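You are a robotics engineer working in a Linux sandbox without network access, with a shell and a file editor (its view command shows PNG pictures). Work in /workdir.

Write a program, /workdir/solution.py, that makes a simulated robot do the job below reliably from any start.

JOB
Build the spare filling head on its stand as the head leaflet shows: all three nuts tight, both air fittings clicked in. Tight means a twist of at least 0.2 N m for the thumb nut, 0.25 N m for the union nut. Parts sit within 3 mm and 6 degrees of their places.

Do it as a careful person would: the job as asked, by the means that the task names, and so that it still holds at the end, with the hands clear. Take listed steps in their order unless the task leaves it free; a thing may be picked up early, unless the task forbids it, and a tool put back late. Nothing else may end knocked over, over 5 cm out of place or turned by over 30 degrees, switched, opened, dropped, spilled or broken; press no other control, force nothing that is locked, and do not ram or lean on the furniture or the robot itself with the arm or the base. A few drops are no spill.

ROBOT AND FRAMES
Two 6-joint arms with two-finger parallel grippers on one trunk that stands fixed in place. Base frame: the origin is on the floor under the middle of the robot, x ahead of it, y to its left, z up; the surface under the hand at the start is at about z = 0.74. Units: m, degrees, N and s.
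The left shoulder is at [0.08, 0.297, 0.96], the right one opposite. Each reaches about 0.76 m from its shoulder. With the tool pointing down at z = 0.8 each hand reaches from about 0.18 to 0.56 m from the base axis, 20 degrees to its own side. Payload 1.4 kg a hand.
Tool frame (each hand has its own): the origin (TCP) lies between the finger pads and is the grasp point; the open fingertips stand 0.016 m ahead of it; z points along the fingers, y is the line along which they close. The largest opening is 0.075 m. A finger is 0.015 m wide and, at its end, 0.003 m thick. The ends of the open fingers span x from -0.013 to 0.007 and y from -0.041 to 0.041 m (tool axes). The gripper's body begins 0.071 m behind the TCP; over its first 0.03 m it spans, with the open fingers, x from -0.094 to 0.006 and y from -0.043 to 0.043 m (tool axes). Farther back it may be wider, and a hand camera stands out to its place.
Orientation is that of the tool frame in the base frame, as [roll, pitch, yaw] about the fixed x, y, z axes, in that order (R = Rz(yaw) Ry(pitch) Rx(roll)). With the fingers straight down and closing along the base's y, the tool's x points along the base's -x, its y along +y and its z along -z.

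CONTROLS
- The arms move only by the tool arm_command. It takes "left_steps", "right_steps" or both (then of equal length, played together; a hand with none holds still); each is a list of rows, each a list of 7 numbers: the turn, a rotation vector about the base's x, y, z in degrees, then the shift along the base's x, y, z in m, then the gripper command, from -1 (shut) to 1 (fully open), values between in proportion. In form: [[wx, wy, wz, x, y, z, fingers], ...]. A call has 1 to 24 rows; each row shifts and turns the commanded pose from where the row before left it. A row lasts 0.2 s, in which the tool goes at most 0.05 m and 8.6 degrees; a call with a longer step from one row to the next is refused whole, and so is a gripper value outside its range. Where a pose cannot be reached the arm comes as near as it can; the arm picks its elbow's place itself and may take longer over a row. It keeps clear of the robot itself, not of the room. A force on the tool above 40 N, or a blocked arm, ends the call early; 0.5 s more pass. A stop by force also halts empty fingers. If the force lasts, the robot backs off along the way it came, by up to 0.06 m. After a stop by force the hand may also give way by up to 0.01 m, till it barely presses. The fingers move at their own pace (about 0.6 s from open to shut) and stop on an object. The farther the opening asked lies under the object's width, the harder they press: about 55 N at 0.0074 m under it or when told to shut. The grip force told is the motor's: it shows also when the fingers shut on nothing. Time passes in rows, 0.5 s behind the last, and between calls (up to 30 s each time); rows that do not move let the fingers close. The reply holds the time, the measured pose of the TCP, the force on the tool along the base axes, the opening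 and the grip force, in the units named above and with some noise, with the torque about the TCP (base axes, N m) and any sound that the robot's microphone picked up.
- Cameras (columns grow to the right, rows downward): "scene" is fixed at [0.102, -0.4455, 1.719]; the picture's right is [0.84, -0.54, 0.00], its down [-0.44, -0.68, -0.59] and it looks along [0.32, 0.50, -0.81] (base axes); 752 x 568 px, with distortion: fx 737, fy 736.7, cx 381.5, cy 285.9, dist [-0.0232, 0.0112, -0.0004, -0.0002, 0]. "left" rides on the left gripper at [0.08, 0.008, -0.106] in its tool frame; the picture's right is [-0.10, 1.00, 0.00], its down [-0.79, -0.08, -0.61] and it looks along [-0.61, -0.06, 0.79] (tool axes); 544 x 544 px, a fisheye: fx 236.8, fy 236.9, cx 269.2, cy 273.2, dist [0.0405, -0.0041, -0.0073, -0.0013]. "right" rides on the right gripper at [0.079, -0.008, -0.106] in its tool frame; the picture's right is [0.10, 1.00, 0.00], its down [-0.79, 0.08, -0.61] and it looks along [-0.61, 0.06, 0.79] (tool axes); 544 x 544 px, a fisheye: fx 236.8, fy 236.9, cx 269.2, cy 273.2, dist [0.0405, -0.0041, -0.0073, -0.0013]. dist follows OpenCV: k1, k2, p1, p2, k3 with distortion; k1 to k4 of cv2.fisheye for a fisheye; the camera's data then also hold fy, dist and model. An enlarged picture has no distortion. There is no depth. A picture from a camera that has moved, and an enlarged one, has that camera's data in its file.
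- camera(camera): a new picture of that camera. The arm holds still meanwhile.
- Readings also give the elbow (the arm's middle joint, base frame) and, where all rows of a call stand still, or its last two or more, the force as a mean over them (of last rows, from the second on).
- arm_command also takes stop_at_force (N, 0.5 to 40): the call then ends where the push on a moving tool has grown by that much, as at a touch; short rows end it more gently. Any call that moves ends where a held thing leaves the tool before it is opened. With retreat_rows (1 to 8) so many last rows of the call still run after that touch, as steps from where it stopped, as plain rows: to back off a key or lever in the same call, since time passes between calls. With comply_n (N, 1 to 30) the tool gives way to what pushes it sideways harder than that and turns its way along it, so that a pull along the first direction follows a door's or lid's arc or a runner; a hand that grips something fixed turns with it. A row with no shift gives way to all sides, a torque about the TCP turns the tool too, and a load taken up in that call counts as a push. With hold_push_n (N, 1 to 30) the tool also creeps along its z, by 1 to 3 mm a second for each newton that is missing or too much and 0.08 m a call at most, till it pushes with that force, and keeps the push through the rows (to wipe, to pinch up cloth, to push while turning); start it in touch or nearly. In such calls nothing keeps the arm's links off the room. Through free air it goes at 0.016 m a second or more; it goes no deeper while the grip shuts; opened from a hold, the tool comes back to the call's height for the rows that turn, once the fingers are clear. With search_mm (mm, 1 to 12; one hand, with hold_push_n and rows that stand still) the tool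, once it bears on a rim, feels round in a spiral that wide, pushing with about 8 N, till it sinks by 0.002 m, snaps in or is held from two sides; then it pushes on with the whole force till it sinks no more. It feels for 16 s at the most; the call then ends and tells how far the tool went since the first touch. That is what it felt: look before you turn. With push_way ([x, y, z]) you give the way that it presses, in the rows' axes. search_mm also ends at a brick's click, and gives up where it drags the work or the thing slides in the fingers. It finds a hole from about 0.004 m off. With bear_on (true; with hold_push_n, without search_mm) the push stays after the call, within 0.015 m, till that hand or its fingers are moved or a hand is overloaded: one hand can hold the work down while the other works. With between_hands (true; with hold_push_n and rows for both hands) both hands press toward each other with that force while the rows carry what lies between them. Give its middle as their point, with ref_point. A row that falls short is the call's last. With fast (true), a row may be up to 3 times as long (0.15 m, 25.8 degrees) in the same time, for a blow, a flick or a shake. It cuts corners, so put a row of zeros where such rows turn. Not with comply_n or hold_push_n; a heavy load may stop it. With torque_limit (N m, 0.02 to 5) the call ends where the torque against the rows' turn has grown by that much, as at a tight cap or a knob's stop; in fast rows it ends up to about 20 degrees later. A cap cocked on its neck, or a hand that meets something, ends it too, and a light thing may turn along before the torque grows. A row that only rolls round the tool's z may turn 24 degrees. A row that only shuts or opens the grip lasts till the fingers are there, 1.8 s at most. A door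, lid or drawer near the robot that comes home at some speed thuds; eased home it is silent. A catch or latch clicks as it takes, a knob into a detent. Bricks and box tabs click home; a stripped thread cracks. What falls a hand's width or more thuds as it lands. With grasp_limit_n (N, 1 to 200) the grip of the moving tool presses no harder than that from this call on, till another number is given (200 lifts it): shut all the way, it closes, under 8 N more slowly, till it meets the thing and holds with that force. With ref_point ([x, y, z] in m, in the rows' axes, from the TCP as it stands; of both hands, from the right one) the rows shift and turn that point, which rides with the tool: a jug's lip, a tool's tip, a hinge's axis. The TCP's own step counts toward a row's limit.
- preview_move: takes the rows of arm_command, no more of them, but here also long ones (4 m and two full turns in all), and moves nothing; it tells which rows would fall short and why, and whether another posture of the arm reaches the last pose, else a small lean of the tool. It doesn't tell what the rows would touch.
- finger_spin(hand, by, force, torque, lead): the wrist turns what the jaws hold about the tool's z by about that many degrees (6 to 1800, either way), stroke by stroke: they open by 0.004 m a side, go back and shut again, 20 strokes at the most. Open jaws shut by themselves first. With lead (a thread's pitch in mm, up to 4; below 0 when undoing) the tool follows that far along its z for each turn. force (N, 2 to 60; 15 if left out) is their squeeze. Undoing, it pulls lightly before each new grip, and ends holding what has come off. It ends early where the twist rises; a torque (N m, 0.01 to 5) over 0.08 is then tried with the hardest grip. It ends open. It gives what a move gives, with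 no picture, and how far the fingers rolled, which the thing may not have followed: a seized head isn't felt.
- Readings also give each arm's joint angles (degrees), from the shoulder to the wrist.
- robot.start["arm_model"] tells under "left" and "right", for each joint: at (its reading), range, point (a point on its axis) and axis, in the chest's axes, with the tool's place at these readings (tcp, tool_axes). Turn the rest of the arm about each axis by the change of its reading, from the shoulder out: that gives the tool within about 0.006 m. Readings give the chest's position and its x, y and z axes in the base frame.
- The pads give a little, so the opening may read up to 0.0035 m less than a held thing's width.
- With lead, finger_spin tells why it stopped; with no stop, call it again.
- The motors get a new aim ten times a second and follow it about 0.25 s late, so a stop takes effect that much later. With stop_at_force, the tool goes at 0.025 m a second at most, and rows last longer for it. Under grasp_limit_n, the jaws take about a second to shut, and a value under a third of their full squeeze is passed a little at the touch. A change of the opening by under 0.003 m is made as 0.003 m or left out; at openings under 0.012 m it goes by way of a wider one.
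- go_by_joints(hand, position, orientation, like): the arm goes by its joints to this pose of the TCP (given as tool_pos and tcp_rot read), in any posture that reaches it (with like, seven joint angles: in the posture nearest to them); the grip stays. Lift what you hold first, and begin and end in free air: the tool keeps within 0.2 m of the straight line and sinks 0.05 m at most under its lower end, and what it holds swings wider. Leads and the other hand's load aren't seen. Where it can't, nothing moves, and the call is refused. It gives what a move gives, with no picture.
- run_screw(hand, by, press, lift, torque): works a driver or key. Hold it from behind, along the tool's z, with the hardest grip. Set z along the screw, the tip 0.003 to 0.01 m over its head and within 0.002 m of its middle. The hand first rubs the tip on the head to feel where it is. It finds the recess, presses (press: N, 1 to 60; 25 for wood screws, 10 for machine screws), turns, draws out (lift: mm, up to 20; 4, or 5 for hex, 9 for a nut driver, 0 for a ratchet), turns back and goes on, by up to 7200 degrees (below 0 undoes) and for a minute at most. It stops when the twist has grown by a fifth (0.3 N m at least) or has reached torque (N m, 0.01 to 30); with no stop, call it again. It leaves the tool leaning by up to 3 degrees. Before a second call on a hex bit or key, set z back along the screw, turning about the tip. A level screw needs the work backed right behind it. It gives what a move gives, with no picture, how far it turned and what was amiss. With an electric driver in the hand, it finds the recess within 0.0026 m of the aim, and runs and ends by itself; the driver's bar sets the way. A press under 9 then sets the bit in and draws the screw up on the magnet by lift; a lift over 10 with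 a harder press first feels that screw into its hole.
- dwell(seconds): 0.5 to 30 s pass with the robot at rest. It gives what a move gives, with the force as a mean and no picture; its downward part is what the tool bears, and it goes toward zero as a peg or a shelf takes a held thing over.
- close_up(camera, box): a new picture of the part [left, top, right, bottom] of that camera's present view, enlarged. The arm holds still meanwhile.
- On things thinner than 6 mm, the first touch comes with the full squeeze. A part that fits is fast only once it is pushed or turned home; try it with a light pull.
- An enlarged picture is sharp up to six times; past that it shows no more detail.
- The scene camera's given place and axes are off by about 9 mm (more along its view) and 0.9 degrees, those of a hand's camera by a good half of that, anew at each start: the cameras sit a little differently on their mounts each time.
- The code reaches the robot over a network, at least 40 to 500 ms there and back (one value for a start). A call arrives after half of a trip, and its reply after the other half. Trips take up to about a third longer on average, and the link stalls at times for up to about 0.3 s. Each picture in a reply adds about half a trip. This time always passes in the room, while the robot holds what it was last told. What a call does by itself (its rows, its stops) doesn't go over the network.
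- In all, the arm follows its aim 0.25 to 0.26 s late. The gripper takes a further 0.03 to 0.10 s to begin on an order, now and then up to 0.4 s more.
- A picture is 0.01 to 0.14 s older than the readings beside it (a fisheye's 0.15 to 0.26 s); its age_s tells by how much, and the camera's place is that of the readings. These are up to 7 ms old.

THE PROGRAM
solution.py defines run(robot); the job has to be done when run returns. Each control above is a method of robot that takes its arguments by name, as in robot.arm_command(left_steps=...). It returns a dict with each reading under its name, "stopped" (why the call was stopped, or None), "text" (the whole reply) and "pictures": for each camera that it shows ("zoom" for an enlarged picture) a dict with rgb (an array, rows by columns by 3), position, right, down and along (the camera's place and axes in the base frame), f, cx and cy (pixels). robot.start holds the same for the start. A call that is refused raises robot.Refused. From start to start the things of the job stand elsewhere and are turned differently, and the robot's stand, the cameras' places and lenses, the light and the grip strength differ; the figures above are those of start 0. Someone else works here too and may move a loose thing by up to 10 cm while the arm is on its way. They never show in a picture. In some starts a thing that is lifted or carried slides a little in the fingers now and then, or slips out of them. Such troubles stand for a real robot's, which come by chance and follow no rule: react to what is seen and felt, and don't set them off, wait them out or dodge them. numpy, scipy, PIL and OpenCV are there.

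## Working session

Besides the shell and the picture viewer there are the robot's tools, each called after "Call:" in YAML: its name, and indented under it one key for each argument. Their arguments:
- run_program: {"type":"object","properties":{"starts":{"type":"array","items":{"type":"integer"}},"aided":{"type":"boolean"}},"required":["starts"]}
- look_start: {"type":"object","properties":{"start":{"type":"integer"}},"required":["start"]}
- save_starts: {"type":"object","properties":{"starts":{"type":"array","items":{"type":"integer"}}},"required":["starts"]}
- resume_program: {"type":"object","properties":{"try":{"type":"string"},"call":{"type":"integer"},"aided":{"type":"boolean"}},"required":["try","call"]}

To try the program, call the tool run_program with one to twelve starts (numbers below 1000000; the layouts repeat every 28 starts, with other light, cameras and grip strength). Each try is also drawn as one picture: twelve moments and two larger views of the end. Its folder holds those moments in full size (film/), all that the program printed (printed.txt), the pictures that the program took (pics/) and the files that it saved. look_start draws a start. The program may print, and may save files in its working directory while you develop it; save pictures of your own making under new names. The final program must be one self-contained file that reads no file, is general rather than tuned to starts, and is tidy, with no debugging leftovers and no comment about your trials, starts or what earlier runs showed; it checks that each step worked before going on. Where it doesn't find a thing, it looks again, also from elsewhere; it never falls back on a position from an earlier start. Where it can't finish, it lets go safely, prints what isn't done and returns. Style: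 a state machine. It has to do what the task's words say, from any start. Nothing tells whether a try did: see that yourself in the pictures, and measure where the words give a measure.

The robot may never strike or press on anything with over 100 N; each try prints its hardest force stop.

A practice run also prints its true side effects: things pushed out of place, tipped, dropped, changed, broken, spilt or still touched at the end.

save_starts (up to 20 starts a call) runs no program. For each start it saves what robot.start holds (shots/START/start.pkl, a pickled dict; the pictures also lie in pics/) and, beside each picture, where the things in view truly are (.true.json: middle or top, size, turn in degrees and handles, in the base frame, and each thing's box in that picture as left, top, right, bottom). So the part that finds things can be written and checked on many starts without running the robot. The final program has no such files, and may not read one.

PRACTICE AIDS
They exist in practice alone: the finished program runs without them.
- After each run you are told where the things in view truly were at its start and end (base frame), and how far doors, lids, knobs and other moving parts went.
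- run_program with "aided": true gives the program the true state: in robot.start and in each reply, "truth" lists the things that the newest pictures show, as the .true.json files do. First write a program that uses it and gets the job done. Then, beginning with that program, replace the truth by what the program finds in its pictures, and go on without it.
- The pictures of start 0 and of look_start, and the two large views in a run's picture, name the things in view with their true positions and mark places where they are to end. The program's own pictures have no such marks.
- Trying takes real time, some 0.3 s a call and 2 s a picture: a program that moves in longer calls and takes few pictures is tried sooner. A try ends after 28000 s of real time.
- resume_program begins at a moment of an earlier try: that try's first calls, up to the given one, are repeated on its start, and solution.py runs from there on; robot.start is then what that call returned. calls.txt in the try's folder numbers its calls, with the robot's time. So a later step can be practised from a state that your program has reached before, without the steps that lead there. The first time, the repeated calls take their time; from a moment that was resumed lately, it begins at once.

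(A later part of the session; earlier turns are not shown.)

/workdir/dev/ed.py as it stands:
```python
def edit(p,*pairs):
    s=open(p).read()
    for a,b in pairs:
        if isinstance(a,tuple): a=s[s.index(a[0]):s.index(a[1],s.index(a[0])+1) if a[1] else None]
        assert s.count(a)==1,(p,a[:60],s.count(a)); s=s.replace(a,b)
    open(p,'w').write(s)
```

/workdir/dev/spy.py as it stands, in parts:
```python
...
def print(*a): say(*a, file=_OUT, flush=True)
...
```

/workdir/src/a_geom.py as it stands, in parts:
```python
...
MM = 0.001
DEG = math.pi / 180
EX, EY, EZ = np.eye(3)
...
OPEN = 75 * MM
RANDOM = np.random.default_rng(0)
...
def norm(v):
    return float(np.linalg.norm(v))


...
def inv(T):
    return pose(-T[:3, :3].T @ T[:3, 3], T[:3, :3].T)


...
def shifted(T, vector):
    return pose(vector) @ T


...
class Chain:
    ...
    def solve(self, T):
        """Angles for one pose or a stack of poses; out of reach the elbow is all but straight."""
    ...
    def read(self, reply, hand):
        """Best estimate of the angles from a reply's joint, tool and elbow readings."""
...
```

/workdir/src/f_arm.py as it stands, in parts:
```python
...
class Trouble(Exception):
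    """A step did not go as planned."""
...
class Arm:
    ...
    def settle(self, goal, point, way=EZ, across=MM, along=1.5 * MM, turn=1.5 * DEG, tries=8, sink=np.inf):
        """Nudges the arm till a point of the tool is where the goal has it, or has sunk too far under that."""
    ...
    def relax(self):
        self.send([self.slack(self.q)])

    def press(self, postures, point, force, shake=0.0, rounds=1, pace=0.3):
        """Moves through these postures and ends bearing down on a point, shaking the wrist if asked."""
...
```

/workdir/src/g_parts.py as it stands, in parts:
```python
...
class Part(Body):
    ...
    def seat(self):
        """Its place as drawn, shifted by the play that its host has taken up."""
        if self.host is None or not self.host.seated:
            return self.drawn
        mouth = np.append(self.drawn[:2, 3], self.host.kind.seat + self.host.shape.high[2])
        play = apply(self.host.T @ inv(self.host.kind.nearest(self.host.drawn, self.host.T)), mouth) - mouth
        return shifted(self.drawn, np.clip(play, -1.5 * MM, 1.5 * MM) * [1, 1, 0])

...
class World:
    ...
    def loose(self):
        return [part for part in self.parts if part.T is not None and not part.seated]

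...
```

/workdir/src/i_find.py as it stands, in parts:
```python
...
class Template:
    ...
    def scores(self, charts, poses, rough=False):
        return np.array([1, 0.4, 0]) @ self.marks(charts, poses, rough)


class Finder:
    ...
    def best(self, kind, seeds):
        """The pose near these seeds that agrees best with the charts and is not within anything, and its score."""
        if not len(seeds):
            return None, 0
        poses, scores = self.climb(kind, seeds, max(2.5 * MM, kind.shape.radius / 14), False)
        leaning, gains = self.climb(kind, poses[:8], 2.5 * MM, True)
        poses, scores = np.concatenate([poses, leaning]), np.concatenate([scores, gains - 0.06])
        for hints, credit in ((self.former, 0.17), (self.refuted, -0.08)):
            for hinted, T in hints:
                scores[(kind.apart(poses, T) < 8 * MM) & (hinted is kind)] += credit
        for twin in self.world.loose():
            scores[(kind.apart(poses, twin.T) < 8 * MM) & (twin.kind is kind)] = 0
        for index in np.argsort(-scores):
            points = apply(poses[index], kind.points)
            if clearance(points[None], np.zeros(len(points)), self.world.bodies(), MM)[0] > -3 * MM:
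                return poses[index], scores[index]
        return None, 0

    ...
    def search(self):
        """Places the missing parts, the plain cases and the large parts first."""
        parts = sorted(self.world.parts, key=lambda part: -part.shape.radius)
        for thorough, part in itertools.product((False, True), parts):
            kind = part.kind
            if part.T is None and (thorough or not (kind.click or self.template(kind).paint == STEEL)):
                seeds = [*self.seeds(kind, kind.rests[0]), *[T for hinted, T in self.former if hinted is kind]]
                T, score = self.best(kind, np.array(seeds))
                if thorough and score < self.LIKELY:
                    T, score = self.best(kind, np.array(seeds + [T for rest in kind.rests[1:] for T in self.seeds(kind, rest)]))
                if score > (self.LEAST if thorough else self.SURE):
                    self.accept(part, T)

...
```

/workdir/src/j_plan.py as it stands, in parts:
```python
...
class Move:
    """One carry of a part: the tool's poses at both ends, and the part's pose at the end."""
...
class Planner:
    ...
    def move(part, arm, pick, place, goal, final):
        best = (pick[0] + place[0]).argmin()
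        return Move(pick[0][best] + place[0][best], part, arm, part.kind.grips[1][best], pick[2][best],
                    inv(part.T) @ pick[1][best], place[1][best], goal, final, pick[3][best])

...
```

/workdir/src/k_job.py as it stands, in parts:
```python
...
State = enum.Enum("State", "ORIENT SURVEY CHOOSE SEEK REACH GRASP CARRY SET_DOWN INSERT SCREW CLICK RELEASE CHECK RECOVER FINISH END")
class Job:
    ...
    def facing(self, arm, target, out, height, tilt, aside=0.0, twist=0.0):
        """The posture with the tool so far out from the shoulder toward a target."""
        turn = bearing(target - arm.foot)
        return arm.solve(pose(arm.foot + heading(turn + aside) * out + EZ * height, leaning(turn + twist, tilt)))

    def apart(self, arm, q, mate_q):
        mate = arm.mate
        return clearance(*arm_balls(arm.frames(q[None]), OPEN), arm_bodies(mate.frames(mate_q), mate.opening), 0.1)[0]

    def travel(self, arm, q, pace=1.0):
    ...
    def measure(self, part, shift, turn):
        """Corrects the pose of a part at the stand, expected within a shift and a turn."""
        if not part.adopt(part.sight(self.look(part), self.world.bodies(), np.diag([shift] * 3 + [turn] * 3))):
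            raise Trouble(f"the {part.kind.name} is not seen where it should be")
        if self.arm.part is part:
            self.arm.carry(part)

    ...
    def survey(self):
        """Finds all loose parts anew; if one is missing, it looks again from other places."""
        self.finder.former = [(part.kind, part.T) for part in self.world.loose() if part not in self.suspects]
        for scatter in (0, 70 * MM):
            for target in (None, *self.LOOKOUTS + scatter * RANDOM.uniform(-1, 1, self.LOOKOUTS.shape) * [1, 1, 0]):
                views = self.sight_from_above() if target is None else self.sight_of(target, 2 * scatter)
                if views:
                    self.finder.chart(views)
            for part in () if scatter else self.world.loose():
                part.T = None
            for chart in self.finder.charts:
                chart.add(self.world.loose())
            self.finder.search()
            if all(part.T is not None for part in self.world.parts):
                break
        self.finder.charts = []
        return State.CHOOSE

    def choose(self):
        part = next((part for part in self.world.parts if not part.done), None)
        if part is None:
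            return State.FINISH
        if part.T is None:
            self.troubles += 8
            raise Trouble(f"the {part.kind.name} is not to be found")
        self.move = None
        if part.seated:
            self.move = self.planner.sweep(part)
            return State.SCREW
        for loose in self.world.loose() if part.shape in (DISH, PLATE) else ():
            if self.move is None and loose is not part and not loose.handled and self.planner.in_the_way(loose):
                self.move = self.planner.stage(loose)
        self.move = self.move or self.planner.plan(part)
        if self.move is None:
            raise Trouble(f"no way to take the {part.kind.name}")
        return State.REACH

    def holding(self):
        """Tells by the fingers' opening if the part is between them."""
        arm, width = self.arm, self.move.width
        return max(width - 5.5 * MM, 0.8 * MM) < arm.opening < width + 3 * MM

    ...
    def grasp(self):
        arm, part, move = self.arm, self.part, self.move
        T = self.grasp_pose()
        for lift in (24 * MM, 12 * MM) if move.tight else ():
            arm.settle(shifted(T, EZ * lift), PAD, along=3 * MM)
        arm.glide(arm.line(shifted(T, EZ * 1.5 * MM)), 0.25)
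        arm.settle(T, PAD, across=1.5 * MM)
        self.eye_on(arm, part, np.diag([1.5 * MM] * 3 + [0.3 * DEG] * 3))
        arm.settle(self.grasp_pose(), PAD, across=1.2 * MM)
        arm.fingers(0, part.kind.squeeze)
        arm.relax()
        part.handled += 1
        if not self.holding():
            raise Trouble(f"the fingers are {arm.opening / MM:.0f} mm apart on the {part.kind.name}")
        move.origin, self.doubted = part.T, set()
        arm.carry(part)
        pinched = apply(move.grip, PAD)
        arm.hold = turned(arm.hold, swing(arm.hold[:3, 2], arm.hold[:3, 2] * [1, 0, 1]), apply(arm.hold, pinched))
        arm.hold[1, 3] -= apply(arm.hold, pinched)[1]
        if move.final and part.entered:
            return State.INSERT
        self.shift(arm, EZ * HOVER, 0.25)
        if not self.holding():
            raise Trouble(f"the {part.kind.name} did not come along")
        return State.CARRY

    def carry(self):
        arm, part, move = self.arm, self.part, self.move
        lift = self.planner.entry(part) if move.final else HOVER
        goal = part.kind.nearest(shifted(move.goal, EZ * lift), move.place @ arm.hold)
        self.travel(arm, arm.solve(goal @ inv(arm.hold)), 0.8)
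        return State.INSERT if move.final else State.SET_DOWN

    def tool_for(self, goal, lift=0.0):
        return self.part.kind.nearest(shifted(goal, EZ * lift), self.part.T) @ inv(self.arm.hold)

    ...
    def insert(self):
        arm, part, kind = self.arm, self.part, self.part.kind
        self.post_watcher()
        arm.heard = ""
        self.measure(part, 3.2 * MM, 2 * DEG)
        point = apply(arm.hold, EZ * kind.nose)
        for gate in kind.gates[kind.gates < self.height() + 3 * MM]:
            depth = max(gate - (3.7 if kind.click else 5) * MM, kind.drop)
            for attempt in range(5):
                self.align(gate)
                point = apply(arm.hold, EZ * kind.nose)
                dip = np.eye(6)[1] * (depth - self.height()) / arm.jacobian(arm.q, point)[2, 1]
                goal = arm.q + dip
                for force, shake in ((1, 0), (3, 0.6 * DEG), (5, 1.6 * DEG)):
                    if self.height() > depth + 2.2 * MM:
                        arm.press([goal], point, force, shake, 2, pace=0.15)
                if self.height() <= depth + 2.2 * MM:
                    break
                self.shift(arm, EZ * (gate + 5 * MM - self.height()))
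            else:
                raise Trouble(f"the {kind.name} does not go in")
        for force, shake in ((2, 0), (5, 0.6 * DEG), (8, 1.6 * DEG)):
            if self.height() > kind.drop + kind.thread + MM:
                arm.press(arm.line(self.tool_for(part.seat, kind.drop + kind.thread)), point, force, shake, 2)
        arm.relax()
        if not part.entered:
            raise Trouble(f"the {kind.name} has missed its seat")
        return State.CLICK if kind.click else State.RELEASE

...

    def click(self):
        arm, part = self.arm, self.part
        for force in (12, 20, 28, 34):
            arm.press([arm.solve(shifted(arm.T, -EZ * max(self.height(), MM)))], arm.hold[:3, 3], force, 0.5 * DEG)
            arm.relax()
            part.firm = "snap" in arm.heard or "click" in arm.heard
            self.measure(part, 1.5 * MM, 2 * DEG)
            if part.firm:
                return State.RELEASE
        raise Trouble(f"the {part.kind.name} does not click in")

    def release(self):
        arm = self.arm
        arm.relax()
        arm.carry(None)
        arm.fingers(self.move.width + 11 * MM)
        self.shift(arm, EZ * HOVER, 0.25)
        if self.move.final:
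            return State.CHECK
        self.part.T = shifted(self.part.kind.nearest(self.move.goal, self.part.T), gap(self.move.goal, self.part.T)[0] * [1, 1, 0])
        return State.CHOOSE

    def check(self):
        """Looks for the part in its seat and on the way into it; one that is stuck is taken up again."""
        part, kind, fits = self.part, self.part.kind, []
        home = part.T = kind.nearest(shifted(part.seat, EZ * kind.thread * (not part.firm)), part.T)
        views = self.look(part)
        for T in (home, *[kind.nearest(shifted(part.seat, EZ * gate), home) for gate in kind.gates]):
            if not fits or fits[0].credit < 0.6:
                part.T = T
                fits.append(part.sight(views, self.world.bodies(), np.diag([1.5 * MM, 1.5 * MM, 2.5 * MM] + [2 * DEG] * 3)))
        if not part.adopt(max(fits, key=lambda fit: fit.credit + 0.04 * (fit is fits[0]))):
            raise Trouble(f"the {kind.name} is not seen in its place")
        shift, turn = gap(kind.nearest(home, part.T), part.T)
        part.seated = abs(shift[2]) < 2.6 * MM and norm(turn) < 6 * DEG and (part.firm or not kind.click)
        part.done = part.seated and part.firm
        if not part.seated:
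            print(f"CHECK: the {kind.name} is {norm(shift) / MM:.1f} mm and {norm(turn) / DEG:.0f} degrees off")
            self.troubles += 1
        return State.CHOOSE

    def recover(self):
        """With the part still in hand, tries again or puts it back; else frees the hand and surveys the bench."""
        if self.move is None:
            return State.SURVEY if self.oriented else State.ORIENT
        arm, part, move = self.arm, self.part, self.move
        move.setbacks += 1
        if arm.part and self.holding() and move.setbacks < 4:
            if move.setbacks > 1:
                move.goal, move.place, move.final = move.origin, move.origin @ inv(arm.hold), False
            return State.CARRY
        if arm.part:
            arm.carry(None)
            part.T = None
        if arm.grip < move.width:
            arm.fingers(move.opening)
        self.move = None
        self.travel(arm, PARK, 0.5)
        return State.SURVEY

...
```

```bash
cd /workdir; python - <<'E'
exec(open('/workdir/dev/ed.py').read())
edit('src/i_find.py',(("        for hints, credit in","        for twin in"),'''
        def near(hints):
            return sum(kind.apart(poses, T) < 8 * MM for hinted, T in hints if hinted is kind)

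        scores += np.clip(0.45 - scores, 0, 0.2) * near(self.former) - 0.08 * near(self.refuted)
        scores -= near([(twin.kind, twin.T) for twin in self.world.loose()])
'''),
('''        for twin in self.world.loose():
            scores[(kind.apart(poses, twin.T) < 8 * MM) & (twin.kind is kind)] = 0
''',''),
('''            kind = part.kind
            if part.T is None and (thorough or not (kind.click or self''','''            kind, upset = part.kind, any(twin.handled for twin in parts if twin.kind is part.kind)
            if part.T is None and (thorough or not (upset or kind.click or self'''),
("if thorough and score < self.LIKELY:","if thorough and (upset or score < self.LIKELY):"))
edit('src/k_job.py',("self.finder.former = [(part.kind, part.T) for part in self.world.loose() if part not in self.suspects]","self.finder.charts, self.finder.former = [], [(part.kind, part.T) for part in self.world.loose()]"),
('''        if part.T is None:
            self.troubles += 8
            raise Trouble(f"the {part.kind.name} is not to be found")
        self.move = None
''','''        self.move = None
        if part.T is None:
            self.move = Move(0, part, self.arms["left"], 0, OPEN, None, None, part.seat, True)
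            return State.SEEK
'''),
('''    def holding(self):''','''    def seek(self):
        """Turns both hand cameras to the seat of a part that is nowhere else to be found."""
        print(f"SEEK: the {self.part.kind.name} is not on the bench")
        self.troubles += 5
        for arm in self.arms.values():
            out, height = RANDOM.uniform((0.27, 0.2), (0.33, 0.3))
            self.travel(arm, self.facing(arm, self.part.seat[:3, 3], out, height, 40 * DEG))
        self.part.T = self.part.seat
        return State.CHECK

    def holding(self):'''),
("        if move.final and part.entered:\n","        if move.final and part.entered and not part.kind.drop and part.handled % 2 == 0:\n"),
("        arm.heard = \"\"\n        self.measure(part, 3.2","        self.measure(part, 3.2"),
("        move.origin, self.doubted = part.T, set()\n","        move.origin, self.doubted, arm.heard = part.T, set(), \"\"\n"),
("        arm.relax()\n        if not part.entered:","        if kind.coil:\n            arm.settle(self.tool_for(part.seat, kind.drop), point, across=0.6 * MM, along=3 * MM)\n        arm.relax()\n        if not part.entered:"),
(("    def click(self):","    def release(self):"),'''    def snapped(self):
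        return self.part.kind.click and ("snap" in self.arm.heard or "click" in self.arm.heard)

    def click(self):
        """Presses a fitting harder and harder till it is heard to snap in."""
        arm, part = self.arm, self.part
        for force in (12, 19, 26, 32):
            with contextlib.suppress(Stop):
                arm.press([arm.solve(shifted(arm.T, -EZ * max(self.height(), MM)))], arm.hold[:3, 3], force, 0.5 * DEG)
            arm.relax()
            if self.snapped():
                return State.RELEASE
            self.measure(part, 1.5 * MM, 2 * DEG)
            if self.height() > 4 * MM:
                break
        raise Trouble(f"the {part.kind.name} does not click in")

'''),
("        arm = self.arm\n        arm.relax()\n        arm.carry(None)\n","        arm = self.arm\n        self.part.firm |= self.snapped()\n        arm.relax()\n        arm.carry(None)\n"),
('''            raise Trouble(f"the {kind.name} is not seen in its place")''','''            part.T = None
            raise Trouble(f"the {kind.name} is not seen in its place")'''),
(("        if arm.part and self.holding() and move.setbacks < 4:","        if arm.grip < move.width:"),'''        if arm.part and self.holding() and move.setbacks < 4 and not self.snapped():
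            if move.setbacks > 1:
                move.goal, move.place, move.final = move.origin, move.origin @ inv(arm.hold), False
            return State.CARRY
        if arm.part and move.final and norm((part.middle - part.seat[:3, 3])[:2]) < 15 * MM and move.setbacks < 6:
            return State.RELEASE
        if arm.part:
            arm.carry(None)
            part.T = None
'''))
E
python dev/lint.py 1; grep -n "def recover" -A24 src/k_job.py
```

```text
unused wrap
unused PLATE_TOP
unused on_level
432:    def recover(self):
433-        """With the part still in hand, tries again or puts it back; else frees the hand and surveys the bench."""
434-        if self.move is None:
435-            return State.SURVEY if self.oriented else State.ORIENT
436-        arm, part, move = self.arm, self.part, self.move
437-        move.setbacks += 1
438-        if arm.part and self.holding() and move.setbacks < 4 and not self.snapped():
439-            if move.setbacks > 1:
440-                move.goal, move.place, move.final = move.origin, move.origin @ inv(arm.hold), False
441-            return State.CARRY
442-        if arm.part and move.final and norm((part.middle - part.seat[:3, 3])[:2]) < 15 * MM and move.setbacks < 6:
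443-            return State.RELEASE
444-        if arm.part:
445-            arm.carry(None)
446-            part.T = None
447-        if arm.grip < move.width:
448-            arm.fingers(move.opening)
449-        self.move = None
450-        self.travel(arm, PARK, 0.5)
451-        return State.SURVEY
452-
453-    def finish(self):
454-        undone = [part.kind.name for part in self.world.parts if not part.done]
455-        print("Not done: " + ", ".join(undone) if undone else "The filling head is built.")
456-        for arm in self.arms.values():
```

```bash
cd /workdir && ls src dev runs | head -120 && wc -l src/*.py
```

```text
dev:
all.pkl
an_arm.py
ba.py
cal.pkl
cases.py
ck.py
det0.py
ed.py
exp1.py
exp2.py
exp3.py
exp5.py
exp_head.py
exp_survey.py
fake.py
fit_all.py
fit_board.py
fit_fing.py
fit_parts.py
fit_parts0.py
fit_stand.py
fit_stand2.py
found
fric.pkl
kin0.py
lay.py
leaf.png
leaf.py
lib.py
lint.py
m.png
m0.png
m1.png
mk.sh
o.png
ov.sh
over.sh
paints.pkl
paints.py
par.sh
parts.pkl
plot.py
s.sh
scene.pkl
show.sh
show_found.py
sim_plan.py
spy.py
spy_job.py
sv.py
t.py
times.py

runs:
002_start0
003_start0
004_start0
004_start1
006_start0
006_start1
006_start2
006_start3
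007_start0
008_start0
008_start3
009_start0
010_start0
011_start1
011_start2
012_start0
012_start11
012_start12
012_start13
012_start15
012_start16
012_start18
012_start4
012_start5
012_start7
012_start8
012_start9
013_start0
014_start0
015_start0
016_start0
017_start0
018_start0
018_start10
018_start3
019_start1
019_start11
019_start12
019_start15
019_start16
019_start18
019_start2
019_start3
019_start4
019_start5
019_start7
019_start9
020_start0
020_start3
020_start4
020_start5
021_start0
022_start0
023_start11
023_start16
023_start18
023_start3
023_start5
023_start6
024_start0
024_start1
024_start11
024_start16
024_start5
024_start7
   200 src/a_geom.py
   301 src/b_shapes.py
    78 src/c_models.py
    73 src/c_robot.py
   325 src/d_view.py
    92 src/e_calib.py
   211 src/f_arm.py
   168 src/g_parts.py
   110 src/h_sight.py
   236 src/i_find.py
   267 src/j_plan.py
   466 src/k_job.py
  2527 total
```

```bash
cd /workdir && cat src/k_job.py
```

```text
# --------------------------------------------------------------------------
# The state machine
# --------------------------------------------------------------------------

State = enum.Enum("State", "ORIENT SURVEY CHOOSE SEEK REACH GRASP CARRY SET_DOWN INSERT SCREW CLICK RELEASE CHECK RECOVER FINISH END")


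class Job:
    """Each state is a method of the same name that returns the next state."""
    MOST_TROUBLES = 40
    LOOKOUTS = np.array([(-300, 90, 0), (-300, -170, 0), (-40, -170, 0), (-40, 70, 0),
                         (200, 70, 0), (200, -170, 0), (420, -170, 0), (420, 90, 0)]) * MM

    def __init__(self, robot):
        self.robot, self.world = robot, World()
        ahead = hinge(2, -90 * DEG, (0.52, 0.12, 0.74))
        self.calibration = Calibration({hand: Chain(robot.start, hand) for hand in HANDS}, inv(ahead))
        self.arms = {hand: Arm(robot, hand, self.calibration) for hand in HANDS}
        self.arms["left"].mate, self.arms["right"].mate = self.arms["right"], self.arms["left"]
        self.eyes = Eyes(robot, self.arms, self.calibration, self.world)
        self.planner = Planner(self.arms, self.calibration, self.world)
        self.finder = Finder(self.world)
        self.move, self.troubles, self.oriented, self.doubted = None, 0, False, set()

    def run(self, state=State.ORIENT):
        while state is not State.END:
            try:
                state = getattr(self, state.name.lower())()
            except (Trouble, self.robot.Refused) as trouble:
                print(f"{state.name}: {trouble}")
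                self.troubles += 1
                state = State.END if state is State.FINISH else State.RECOVER
            if self.troubles >= self.MOST_TROUBLES and state is not State.END:
                state = State.FINISH

    @property
    def arm(self):
        return self.move.arm

    @property
    def part(self):
        return self.move.part

    # ---- getting about

    def facing(self, arm, target, out, height, tilt, aside=0.0, twist=0.0):
        """The posture with the tool so far out from the shoulder toward a target."""
        turn = bearing(target - arm.foot)
        return arm.solve(pose(arm.foot + heading(turn + aside) * out + EZ * height, leaning(turn + twist, tilt)))

    def apart(self, arm, q, mate_q):
        mate = arm.mate
        return clearance(*arm_balls(arm.frames(q[None]), OPEN), arm_bodies(mate.frames(mate_q), mate.opening), 0.1)[0]

    def travel(self, arm, q, pace=1.0):
        mate = arm.mate
        parked = abs(mate.q - PARK)[1:].max() < 5 * DEG or mate.part is not None
        way = self.planner.route(arm, q) if parked or self.apart(arm, q, mate.q) > 30 * MM else None
        for who in ([arm] if parked else [mate, arm]):
            retreat = self.planner.route(who, PARK) if way is None else None
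            if retreat:
                who.glide(retreat)
                way = self.planner.route(arm, q)
        if way is None:
            raise Trouble(f"no free way for the {arm.hand} arm")
        arm.glide(way, pace)

    def spread(self, arm, opening):
        """Sets the opening for the next move, after rising to where the fingers have room for it."""
        openings, bodies = np.linspace(arm.opening, opening, 4), self.world.bodies()
        for way in self.planner.ladder(arm, arm.q):
            if min(self.planner.slack(arm, way[-1][None], width, bodies, 10 * MM)[0] for width in openings) > 4 * MM:
                if way[1:]:
                    arm.glide(way[1:], 0.4)
                break
        arm.grip = opening

    def shift(self, arm, vector, pace=0.4):
        arm.glide(arm.line(shifted(arm.T, vector)), pace, free=False)

    def post_watcher(self):
        """Brings the idle hand to where its camera sees the part's place from the side."""
        arm, part, mate = self.arm, self.part, self.arm.mate
        lift = EZ * (part.kind.gates[0] - part.kind.drop + 4 * MM)
        working = arm.solve(shifted(self.move.place, lift))
        ghost = Body(part.shape, shifted(self.move.place, lift) @ arm.hold)
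        bodies = self.world.bodies(part)

        def merit(q):
            if mate.chain.room(q) < 4 * DEG or min(self.apart(mate, q, at) for at in (working, arm.q)) < 35 * MM:
                return 0
            if self.planner.slack(mate, q[None], mate.opening, bodies, 30 * MM)[0] < 20 * MM:
                return 0
            view = self.eyes.view(mate.hand, postures={arm.hand: working, mate.hand: q})
            points = apply(ghost.T, part.kind.points)
            sideways = abs(unit(ghost.middle - view.eye) @ self.move.place[:3, 1])
            return self.eyes.visible(view, points, bodies).mean() * (0.3 + sideways) / (0.2 + norm(ghost.middle - view.eye))

        posts = [self.facing(mate, ghost.middle, out, height, 50 * DEG, aside * DEG) for out in (0.27, 0.33, 0.4)
                 for height in (0.18, 0.24, 0.3) for aside in (-18, 0, 18)]
        best = max(posts, key=merit)
        if merit(best) > 1.25 * merit(mate.q):
            self.spread(mate, OPEN)
            self.travel(mate, best)

    # ---- looking

    def look(self, part):
        """Enlarged, registered views of a part at the stand from the cameras that can see it."""
        points = apply(part.T, part.kind.points)
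        low, high = points.min(0) - 18 * MM, points.max(0) + [18 * MM, 18 * MM, 0]
        region = np.array(box(*zip(low - EZ * 20 * MM, high)))
        views = []
        for camera in (*HANDS, "scene"):
            if self.eyes.visible(self.eyes.view(camera), points, self.world.bodies(part)).mean() > 0.1:
                view = self.eyes.zoom(camera, region)
                if self.eyes.register([view], part):
                    views.append(view)
        return views

    def measure(self, part, shift, turn):
        """Corrects the pose of a part at the stand, expected within a shift and a turn."""
        if not part.adopt(part.sight(self.look(part), self.world.bodies(), np.diag([shift] * 3 + [turn] * 3))):
            raise Trouble(f"the {part.kind.name} is not seen where it should be")
        if self.arm.part is part:
            self.arm.carry(part)

    def eye_on(self, arm, part, spread):
        """Corrects the pose of a part by one hand's own picture; tells if it may well be there."""
        if self.eyes.visible(self.eyes.view(arm.hand), apply(part.T, part.kind.points), self.world.bodies(part)).mean() < 0.4:
            return True
        view = self.eyes.zoom(arm.hand, part.middle + unit(part.shape.corners - part.shape.middle) * (part.shape.radius + 20 * MM))
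        return part.adopt(part.sight([view], self.world.bodies(), spread))

    # ---- states

    def clear_scene(self):
        """Folds the arms out of the scene camera's view."""
        side = View(self.eyes.first["scene"]).eye[1]
        for arm in self.arms.values():
            swivel = math.copysign(88 * DEG, side) * (side * arm.chain.foot[1] > 0)
            if abs(arm.q - PARK)[1:].max() > 5 * DEG:
                self.travel(arm, PARK)
            if abs(arm.q[0] - swivel) > 5 * DEG:
                arm.glide([PARK + np.eye(6)[0] * swivel])

    def sight_from_above(self):
        self.clear_scene()
        cells = self.world.grid(30 * MM).reshape(-1, 3) + EZ * 20 * MM
        views = [self.eyes.take("scene")] + self.eyes.tiles("scene", cells, 2.5, 7)
        if self.eyes.register(views):
            self.eyes.scene = views[0].T
            return views
        return None

    def sight_of(self, target, stretch):
        """Views of the table round a target from the nearer hand, or None."""
        arm = min(self.arms.values(), key=lambda arm: norm(arm.foot - target))
        share = np.interp(norm(arm.foot - target), [0.2, 0.6], [0, 1])
        for out, height in itertools.product((stretch, stretch / 2, 0), (0.25, 0.29, 0.33)):
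            q = self.facing(arm, target, 0.22 + share * (0.19 + out), height, share * (32 + 100 * out) * DEG)
            if arm.chain.room(q) > 3 * DEG and self.planner.slack(arm, q[None], OPEN, self.world.bodies(), 0.1)[0] > 15 * MM:
                self.travel(arm, q)
                cells = self.world.grid(25 * MM).reshape(-1, 3) + EZ * 20 * MM
                whole = self.eyes.take(arm.hand)
                views = [whole] + self.eyes.tiles(arm.hand, cells[np.linalg.norm(cells - target, axis=1) < 0.26], 3.2, 4)
                return views if self.eyes.register(views) else None
        return None

    def orient(self):
        for arm in self.arms.values():
            arm.retake()
            arm.grip = 30 * MM
            arm.glide([PARK])
        self.clear_scene()
        self.eyes.find_bench()
        for hand, arm in self.arms.items():
            far = min(norm(arm.foot) - 0.03, 0.52)
            arm.glide([PARK, self.facing(arm, np.zeros(3), np.clip(far - 0.1, 0.3, 0.42), 0.23, 20 * DEG)])
            self.eyes.find_mount(hand)
            self.eyes.register([self.eyes.take(hand)])
            for out, height, tilt, twist in ((0.33, 0.18, 0, 55), (far, 0.17, 40, 0), (0.33, 0.18, 10, -55), (0.33, 0.22, 55, 0)):
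                self.travel(arm, self.facing(arm, np.zeros(3), out, height, tilt * DEG, twist=twist * DEG))
                self.eyes.register([self.eyes.take(hand), self.eyes.zoom(hand, STAND.corners)])
            arm.grip = OPEN
            self.travel(arm, PARK)
        self.oriented = True
        return State.SURVEY

    def survey(self):
        """Finds all loose parts anew; if one is missing, it looks again from other places."""
        self.finder.charts, self.finder.former = [], [(part.kind, part.T) for part in self.world.loose()]
        for scatter in (0, 70 * MM):
            for target in (None, *self.LOOKOUTS + scatter * RANDOM.uniform(-1, 1, self.LOOKOUTS.shape) * [1, 1, 0]):
                views = self.sight_from_above() if target is None else self.sight_of(target, 2 * scatter)
                if views:
                    self.finder.chart(views)
            for part in () if scatter else self.world.loose():
                part.T = None
            for chart in self.finder.charts:
                chart.add(self.world.loose())
            self.finder.search()
            if all(part.T is not None for part in self.world.parts):
                break
        self.finder.charts = []
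        return State.CHOOSE

    def choose(self):
        part = next((part for part in self.world.parts if not part.done), None)
        if part is None:
            return State.FINISH
        self.move = None
        if part.T is None:
            self.move = Move(0, part, self.arms["left"], 0, OPEN, None, None, part.seat, True)
            return State.SEEK
        if part.seated:
            self.move = self.planner.sweep(part)
            return State.SCREW
        for loose in self.world.loose() if part.shape in (DISH, PLATE) else ():
            if self.move is None and loose is not part and not loose.handled and self.planner.in_the_way(loose):
                self.move = self.planner.stage(loose)
        self.move = self.move or self.planner.plan(part)
        if self.move is None:
            raise Trouble(f"no way to take the {part.kind.name}")
        return State.REACH

    def seek(self):
        """Turns both hand cameras to the seat of a part that is nowhere else to be found."""
        print(f"SEEK: the {self.part.kind.name} is not on the bench")
        self.troubles += 5
        for arm in self.arms.values():
            out, height = RANDOM.uniform((0.27, 0.2), (0.33, 0.3))
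            self.travel(arm, self.facing(arm, self.part.seat[:3, 3], out, height, 40 * DEG))
        self.part.T = self.part.seat
        return State.CHECK

    def holding(self):
        """Tells by the fingers' opening if the part is between them."""
        arm, width = self.arm, self.move.width
        return max(width - 5.5 * MM, 0.8 * MM) < arm.opening < width + 3 * MM

    def grasp_pose(self):
        """The tool's pose on the part; at a lying part the fingertips stay just off what it lies on."""
        T = self.part.T @ self.move.grip
        sunk = self.part.floor(self.part.T) - apply(T, both_fingers(self.move.width)[:, :3])[:, 2].min()
        return shifted(T, EZ * max(0, sunk + 0.3 * MM) * (abs(self.part.T[2, 2]) < 0.9))

    def reach(self):
        arm, part = self.arm, self.part
        self.spread(arm, self.move.opening)
        self.travel(arm, arm.solve(shifted(self.grasp_pose(), EZ * HOVER)))
        views = [self.eyes.take(arm.hand), self.eyes.take("scene")]
        self.eyes.register(views[:1])
        for moved in set(self.finder.gone(views)) - self.doubted:
            self.doubted.add(moved)
            raise Trouble(f"the {moved.kind.name} has been moved")
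        if not self.eye_on(arm, part, np.diag([3 * MM, 3 * MM, 1.5 * MM, 0.4 * DEG, 0.4 * DEG, 1.5 * DEG])):
            self.finder.refuted.append((part.kind, part.T))
            raise Trouble(f"the {part.kind.name} is not where it seemed to be")
        return State.GRASP

    def grasp(self):
        arm, part, move = self.arm, self.part, self.move
        T = self.grasp_pose()
        for lift in (24 * MM, 12 * MM) if move.tight else ():
            arm.settle(shifted(T, EZ * lift), PAD, along=3 * MM)
        arm.glide(arm.line(shifted(T, EZ * 1.5 * MM)), 0.25)
        arm.settle(T, PAD, across=1.5 * MM)
        self.eye_on(arm, part, np.diag([1.5 * MM] * 3 + [0.3 * DEG] * 3))
        arm.settle(self.grasp_pose(), PAD, across=1.2 * MM)
        arm.fingers(0, part.kind.squeeze)
        arm.relax()
        part.handled += 1
        if not self.holding():
            raise Trouble(f"the fingers are {arm.opening / MM:.0f} mm apart on the {part.kind.name}")
        move.origin, self.doubted, arm.heard = part.T, set(), ""
        arm.carry(part)
        pinched = apply(move.grip, PAD)
        arm.hold = turned(arm.hold, swing(arm.hold[:3, 2], arm.hold[:3, 2] * [1, 0, 1]), apply(arm.hold, pinched))
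        arm.hold[1, 3] -= apply(arm.hold, pinched)[1]
        if move.final and part.entered and not part.kind.drop and part.handled % 2 == 0:
            return State.INSERT
        self.shift(arm, EZ * HOVER, 0.25)
        if not self.holding():
            raise Trouble(f"the {part.kind.name} did not come along")
        return State.CARRY

    def carry(self):
        arm, part, move = self.arm, self.part, self.move
        lift = self.planner.entry(part) if move.final else HOVER
        goal = part.kind.nearest(shifted(move.goal, EZ * lift), move.place @ arm.hold)
        self.travel(arm, arm.solve(goal @ inv(arm.hold)), 0.8)
        return State.INSERT if move.final else State.SET_DOWN

    def tool_for(self, goal, lift=0.0):
        return self.part.kind.nearest(shifted(goal, EZ * lift), self.part.T) @ inv(self.arm.hold)

    def set_down(self):
        arm, part = self.arm, self.part
        self.eye_on(arm, part, np.diag([2 * MM] * 3 + [2 * DEG] * 3))
        arm.carry(part)
        arm.press(arm.line(self.tool_for(self.move.goal, -1.5 * MM)), PAD, 1.5, pace=0.2)
        return State.RELEASE

    def align(self, gate):
        """Brings the part just over a gate, so that a dip of the shoulder lands it in the middle."""
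        arm, part = self.arm, self.part
        nose, over, guided = EZ * part.kind.nose, 5 * MM, gate < part.kind.gates[0]
        across = 1.5 * MM if guided else 0.45 * MM
        for attempt in range(6):
            point = apply(arm.hold, nose)
            way = EZ if guided else arm.jacobian(arm.q, point)[:3, 1]
            way = unit(way * np.sign(way[2]))
            goal = shifted(self.tool_for(part.seat, gate), way * over)
            miss = apply(goal, point) - apply(arm.T, point)
            if attempt and norm(np.cross(miss, way)) < across + 0.1 * MM * (attempt + 1) and abs(miss @ way) < 4 * MM:
                return
            if norm(miss) > 8 * MM or miss[2] > over - MM:
                arm.glide(arm.line(shifted(goal, EZ * 2 * MM)), 0.25, free=miss[2] < 0)
            arm.settle(goal, point, way, across, 2.5 * MM, part.kind.turn, tries=10, sink=over - 0.5 * MM)
            self.measure(part, 1.3 * MM, 1 * DEG)

    def height(self):
        return self.part.T[2, 3] - self.part.seat[2, 3]

    def insert(self):
        arm, part, kind = self.arm, self.part, self.part.kind
        self.post_watcher()
        self.measure(part, 3.2 * MM, 2 * DEG)
        point = apply(arm.hold, EZ * kind.nose)
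        for gate in kind.gates[kind.gates < self.height() + 3 * MM]:
            depth = max(gate - (3.7 if kind.click else 5) * MM, kind.drop)
            for attempt in range(5):
                self.align(gate)
                point = apply(arm.hold, EZ * kind.nose)
                dip = np.eye(6)[1] * (depth - self.height()) / arm.jacobian(arm.q, point)[2, 1]
                goal = arm.q + dip
                for force, shake in ((1, 0), (3, 0.6 * DEG), (5, 1.6 * DEG)):
                    if self.height() > depth + 2.2 * MM:
                        arm.press([goal], point, force, shake, 2, pace=0.15)
                if self.height() <= depth + 2.2 * MM:
                    break
                self.shift(arm, EZ * (gate + 5 * MM - self.height()))
            else:
                raise Trouble(f"the {kind.name} does not go in")
        for force, shake in ((2, 0), (5, 0.6 * DEG), (8, 1.6 * DEG)):
            if self.height() > kind.drop + kind.thread + MM:
                arm.press(arm.line(self.tool_for(part.seat, kind.drop + kind.thread)), point, force, shake, 2)
        if kind.coil:
            arm.settle(self.tool_for(part.seat, kind.drop), point, across=0.6 * MM, along=3 * MM)
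        arm.relax()
        if not part.entered:
            raise Trouble(f"the {kind.name} has missed its seat")
        return State.CLICK if kind.click else State.RELEASE

    def screw(self):
        """Runs a nut down with a grip that slips at a safe torque; once the nut resists, it grips harder."""
        arm, part, kind, move, tools = self.arm, self.part, self.part.kind, self.move, self.move.grip
        self.spread(arm, move.opening)
        point, left, torque, proofs = inv(tools[0])[:3, 3], self.height(), 0, 0
        postures = arm.solve(shifted(part.seat, EZ * left) @ tools)
        self.travel(arm, arm.solve(shifted(part.seat @ tools[0], EZ * (left + HOVER))))
        arm.glide(arm.line(shifted(part.seat @ tools[0], EZ * left)), 0.25)
        idle = arm.stroke(postures, point, 0)
        while proofs < 2:
            if left < -2 * kind.pitch:
                raise Trouble(f"the {kind.name} does not come tight")
            proving = torque > 0.13
            postures = arm.solve(shifted(part.seat, EZ * max(left, 0)) @ tools[-6 * proving:])
            arm.glide(list(postures[-2::-1]))
            arm.fingers(0, (0.85 + 0.6 * proving) / move.width + 3)
            torque = arm.stroke(postures, point, 4) - idle
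            proofs = proofs + 1 if proving and torque > kind.torque + 0.03 else 0
            left -= kind.pitch * (len(postures) - 1) / 36
            arm.relax()
            arm.fingers(move.opening)
        part.firm = True
        self.shift(arm, EZ * HOVER, 0.25)
        return State.CHECK

    def snapped(self):
        return self.part.kind.click and ("snap" in self.arm.heard or "click" in self.arm.heard)

    def click(self):
        """Presses a fitting harder and harder till it is heard to snap in."""
        arm, part = self.arm, self.part
        for force in (12, 19, 26, 32):
            with contextlib.suppress(Stop):
                arm.press([arm.solve(shifted(arm.T, -EZ * max(self.height(), MM)))], arm.hold[:3, 3], force, 0.5 * DEG)
            arm.relax()
            if self.snapped():
                return State.RELEASE
            self.measure(part, 1.5 * MM, 2 * DEG)
            if self.height() > 4 * MM:
                break
        raise Trouble(f"the {part.kind.name} does not click in")

    def release(self):
        arm = self.arm
        self.part.firm |= self.snapped()
        arm.relax()
        arm.carry(None)
        arm.fingers(self.move.width + 11 * MM)
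        self.shift(arm, EZ * HOVER, 0.25)
        if self.move.final:
            return State.CHECK
        self.part.T = shifted(self.part.kind.nearest(self.move.goal, self.part.T), gap(self.move.goal, self.part.T)[0] * [1, 1, 0])
        return State.CHOOSE

    def check(self):
        """Looks for the part in its seat and on the way into it; one that is stuck is taken up again."""
        part, kind, fits = self.part, self.part.kind, []
        home = part.T = kind.nearest(shifted(part.seat, EZ * kind.thread * (not part.firm)), part.T)
        views = self.look(part)
        for T in (home, *[kind.nearest(shifted(part.seat, EZ * gate), home) for gate in kind.gates]):
            if not fits or fits[0].credit < 0.6:
                part.T = T
                fits.append(part.sight(views, self.world.bodies(), np.diag([1.5 * MM, 1.5 * MM, 2.5 * MM] + [2 * DEG] * 3)))
        if not part.adopt(max(fits, key=lambda fit: fit.credit + 0.04 * (fit is fits[0]))):
            part.T = None
            raise Trouble(f"the {kind.name} is not seen in its place")
        shift, turn = gap(kind.nearest(home, part.T), part.T)
        part.seated = abs(shift[2]) < 2.6 * MM and norm(turn) < 6 * DEG and (part.firm or not kind.click)
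        part.done = part.seated and part.firm
        if not part.seated:
            print(f"CHECK: the {kind.name} is {norm(shift) / MM:.1f} mm and {norm(turn) / DEG:.0f} degrees off")
            self.troubles += 1
        return State.CHOOSE

    def recover(self):
        """With the part still in hand, tries again or puts it back; else frees the hand and surveys the bench."""
        if self.move is None:
            return State.SURVEY if self.oriented else State.ORIENT
        arm, part, move = self.arm, self.part, self.move
        move.setbacks += 1
        if arm.part and self.holding() and move.setbacks < 4 and not self.snapped():
            if move.setbacks > 1:
                move.goal, move.place, move.final = move.origin, move.origin @ inv(arm.hold), False
            return State.CARRY
        if arm.part and move.final and norm((part.middle - part.seat[:3, 3])[:2]) < 15 * MM and move.setbacks < 6:
            return State.RELEASE
        if arm.part:
            arm.carry(None)
            part.T = None
        if arm.grip < move.width:
            arm.fingers(move.opening)
        self.move = None
        self.travel(arm, PARK, 0.5)
        return State.SURVEY

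    def finish(self):
        undone = [part.kind.name for part in self.world.parts if not part.done]
        print("Not done: " + ", ".join(undone) if undone else "The filling head is built.")
        for arm in self.arms.values():
            arm.carry(None)
            arm.fingers(max(arm.grip, arm.opening + 10 * MM))
            way = self.planner.route(arm, PARK)
            if way:
                arm.glide(way)
        return State.END


def run(robot):
    Job(robot).run()
```

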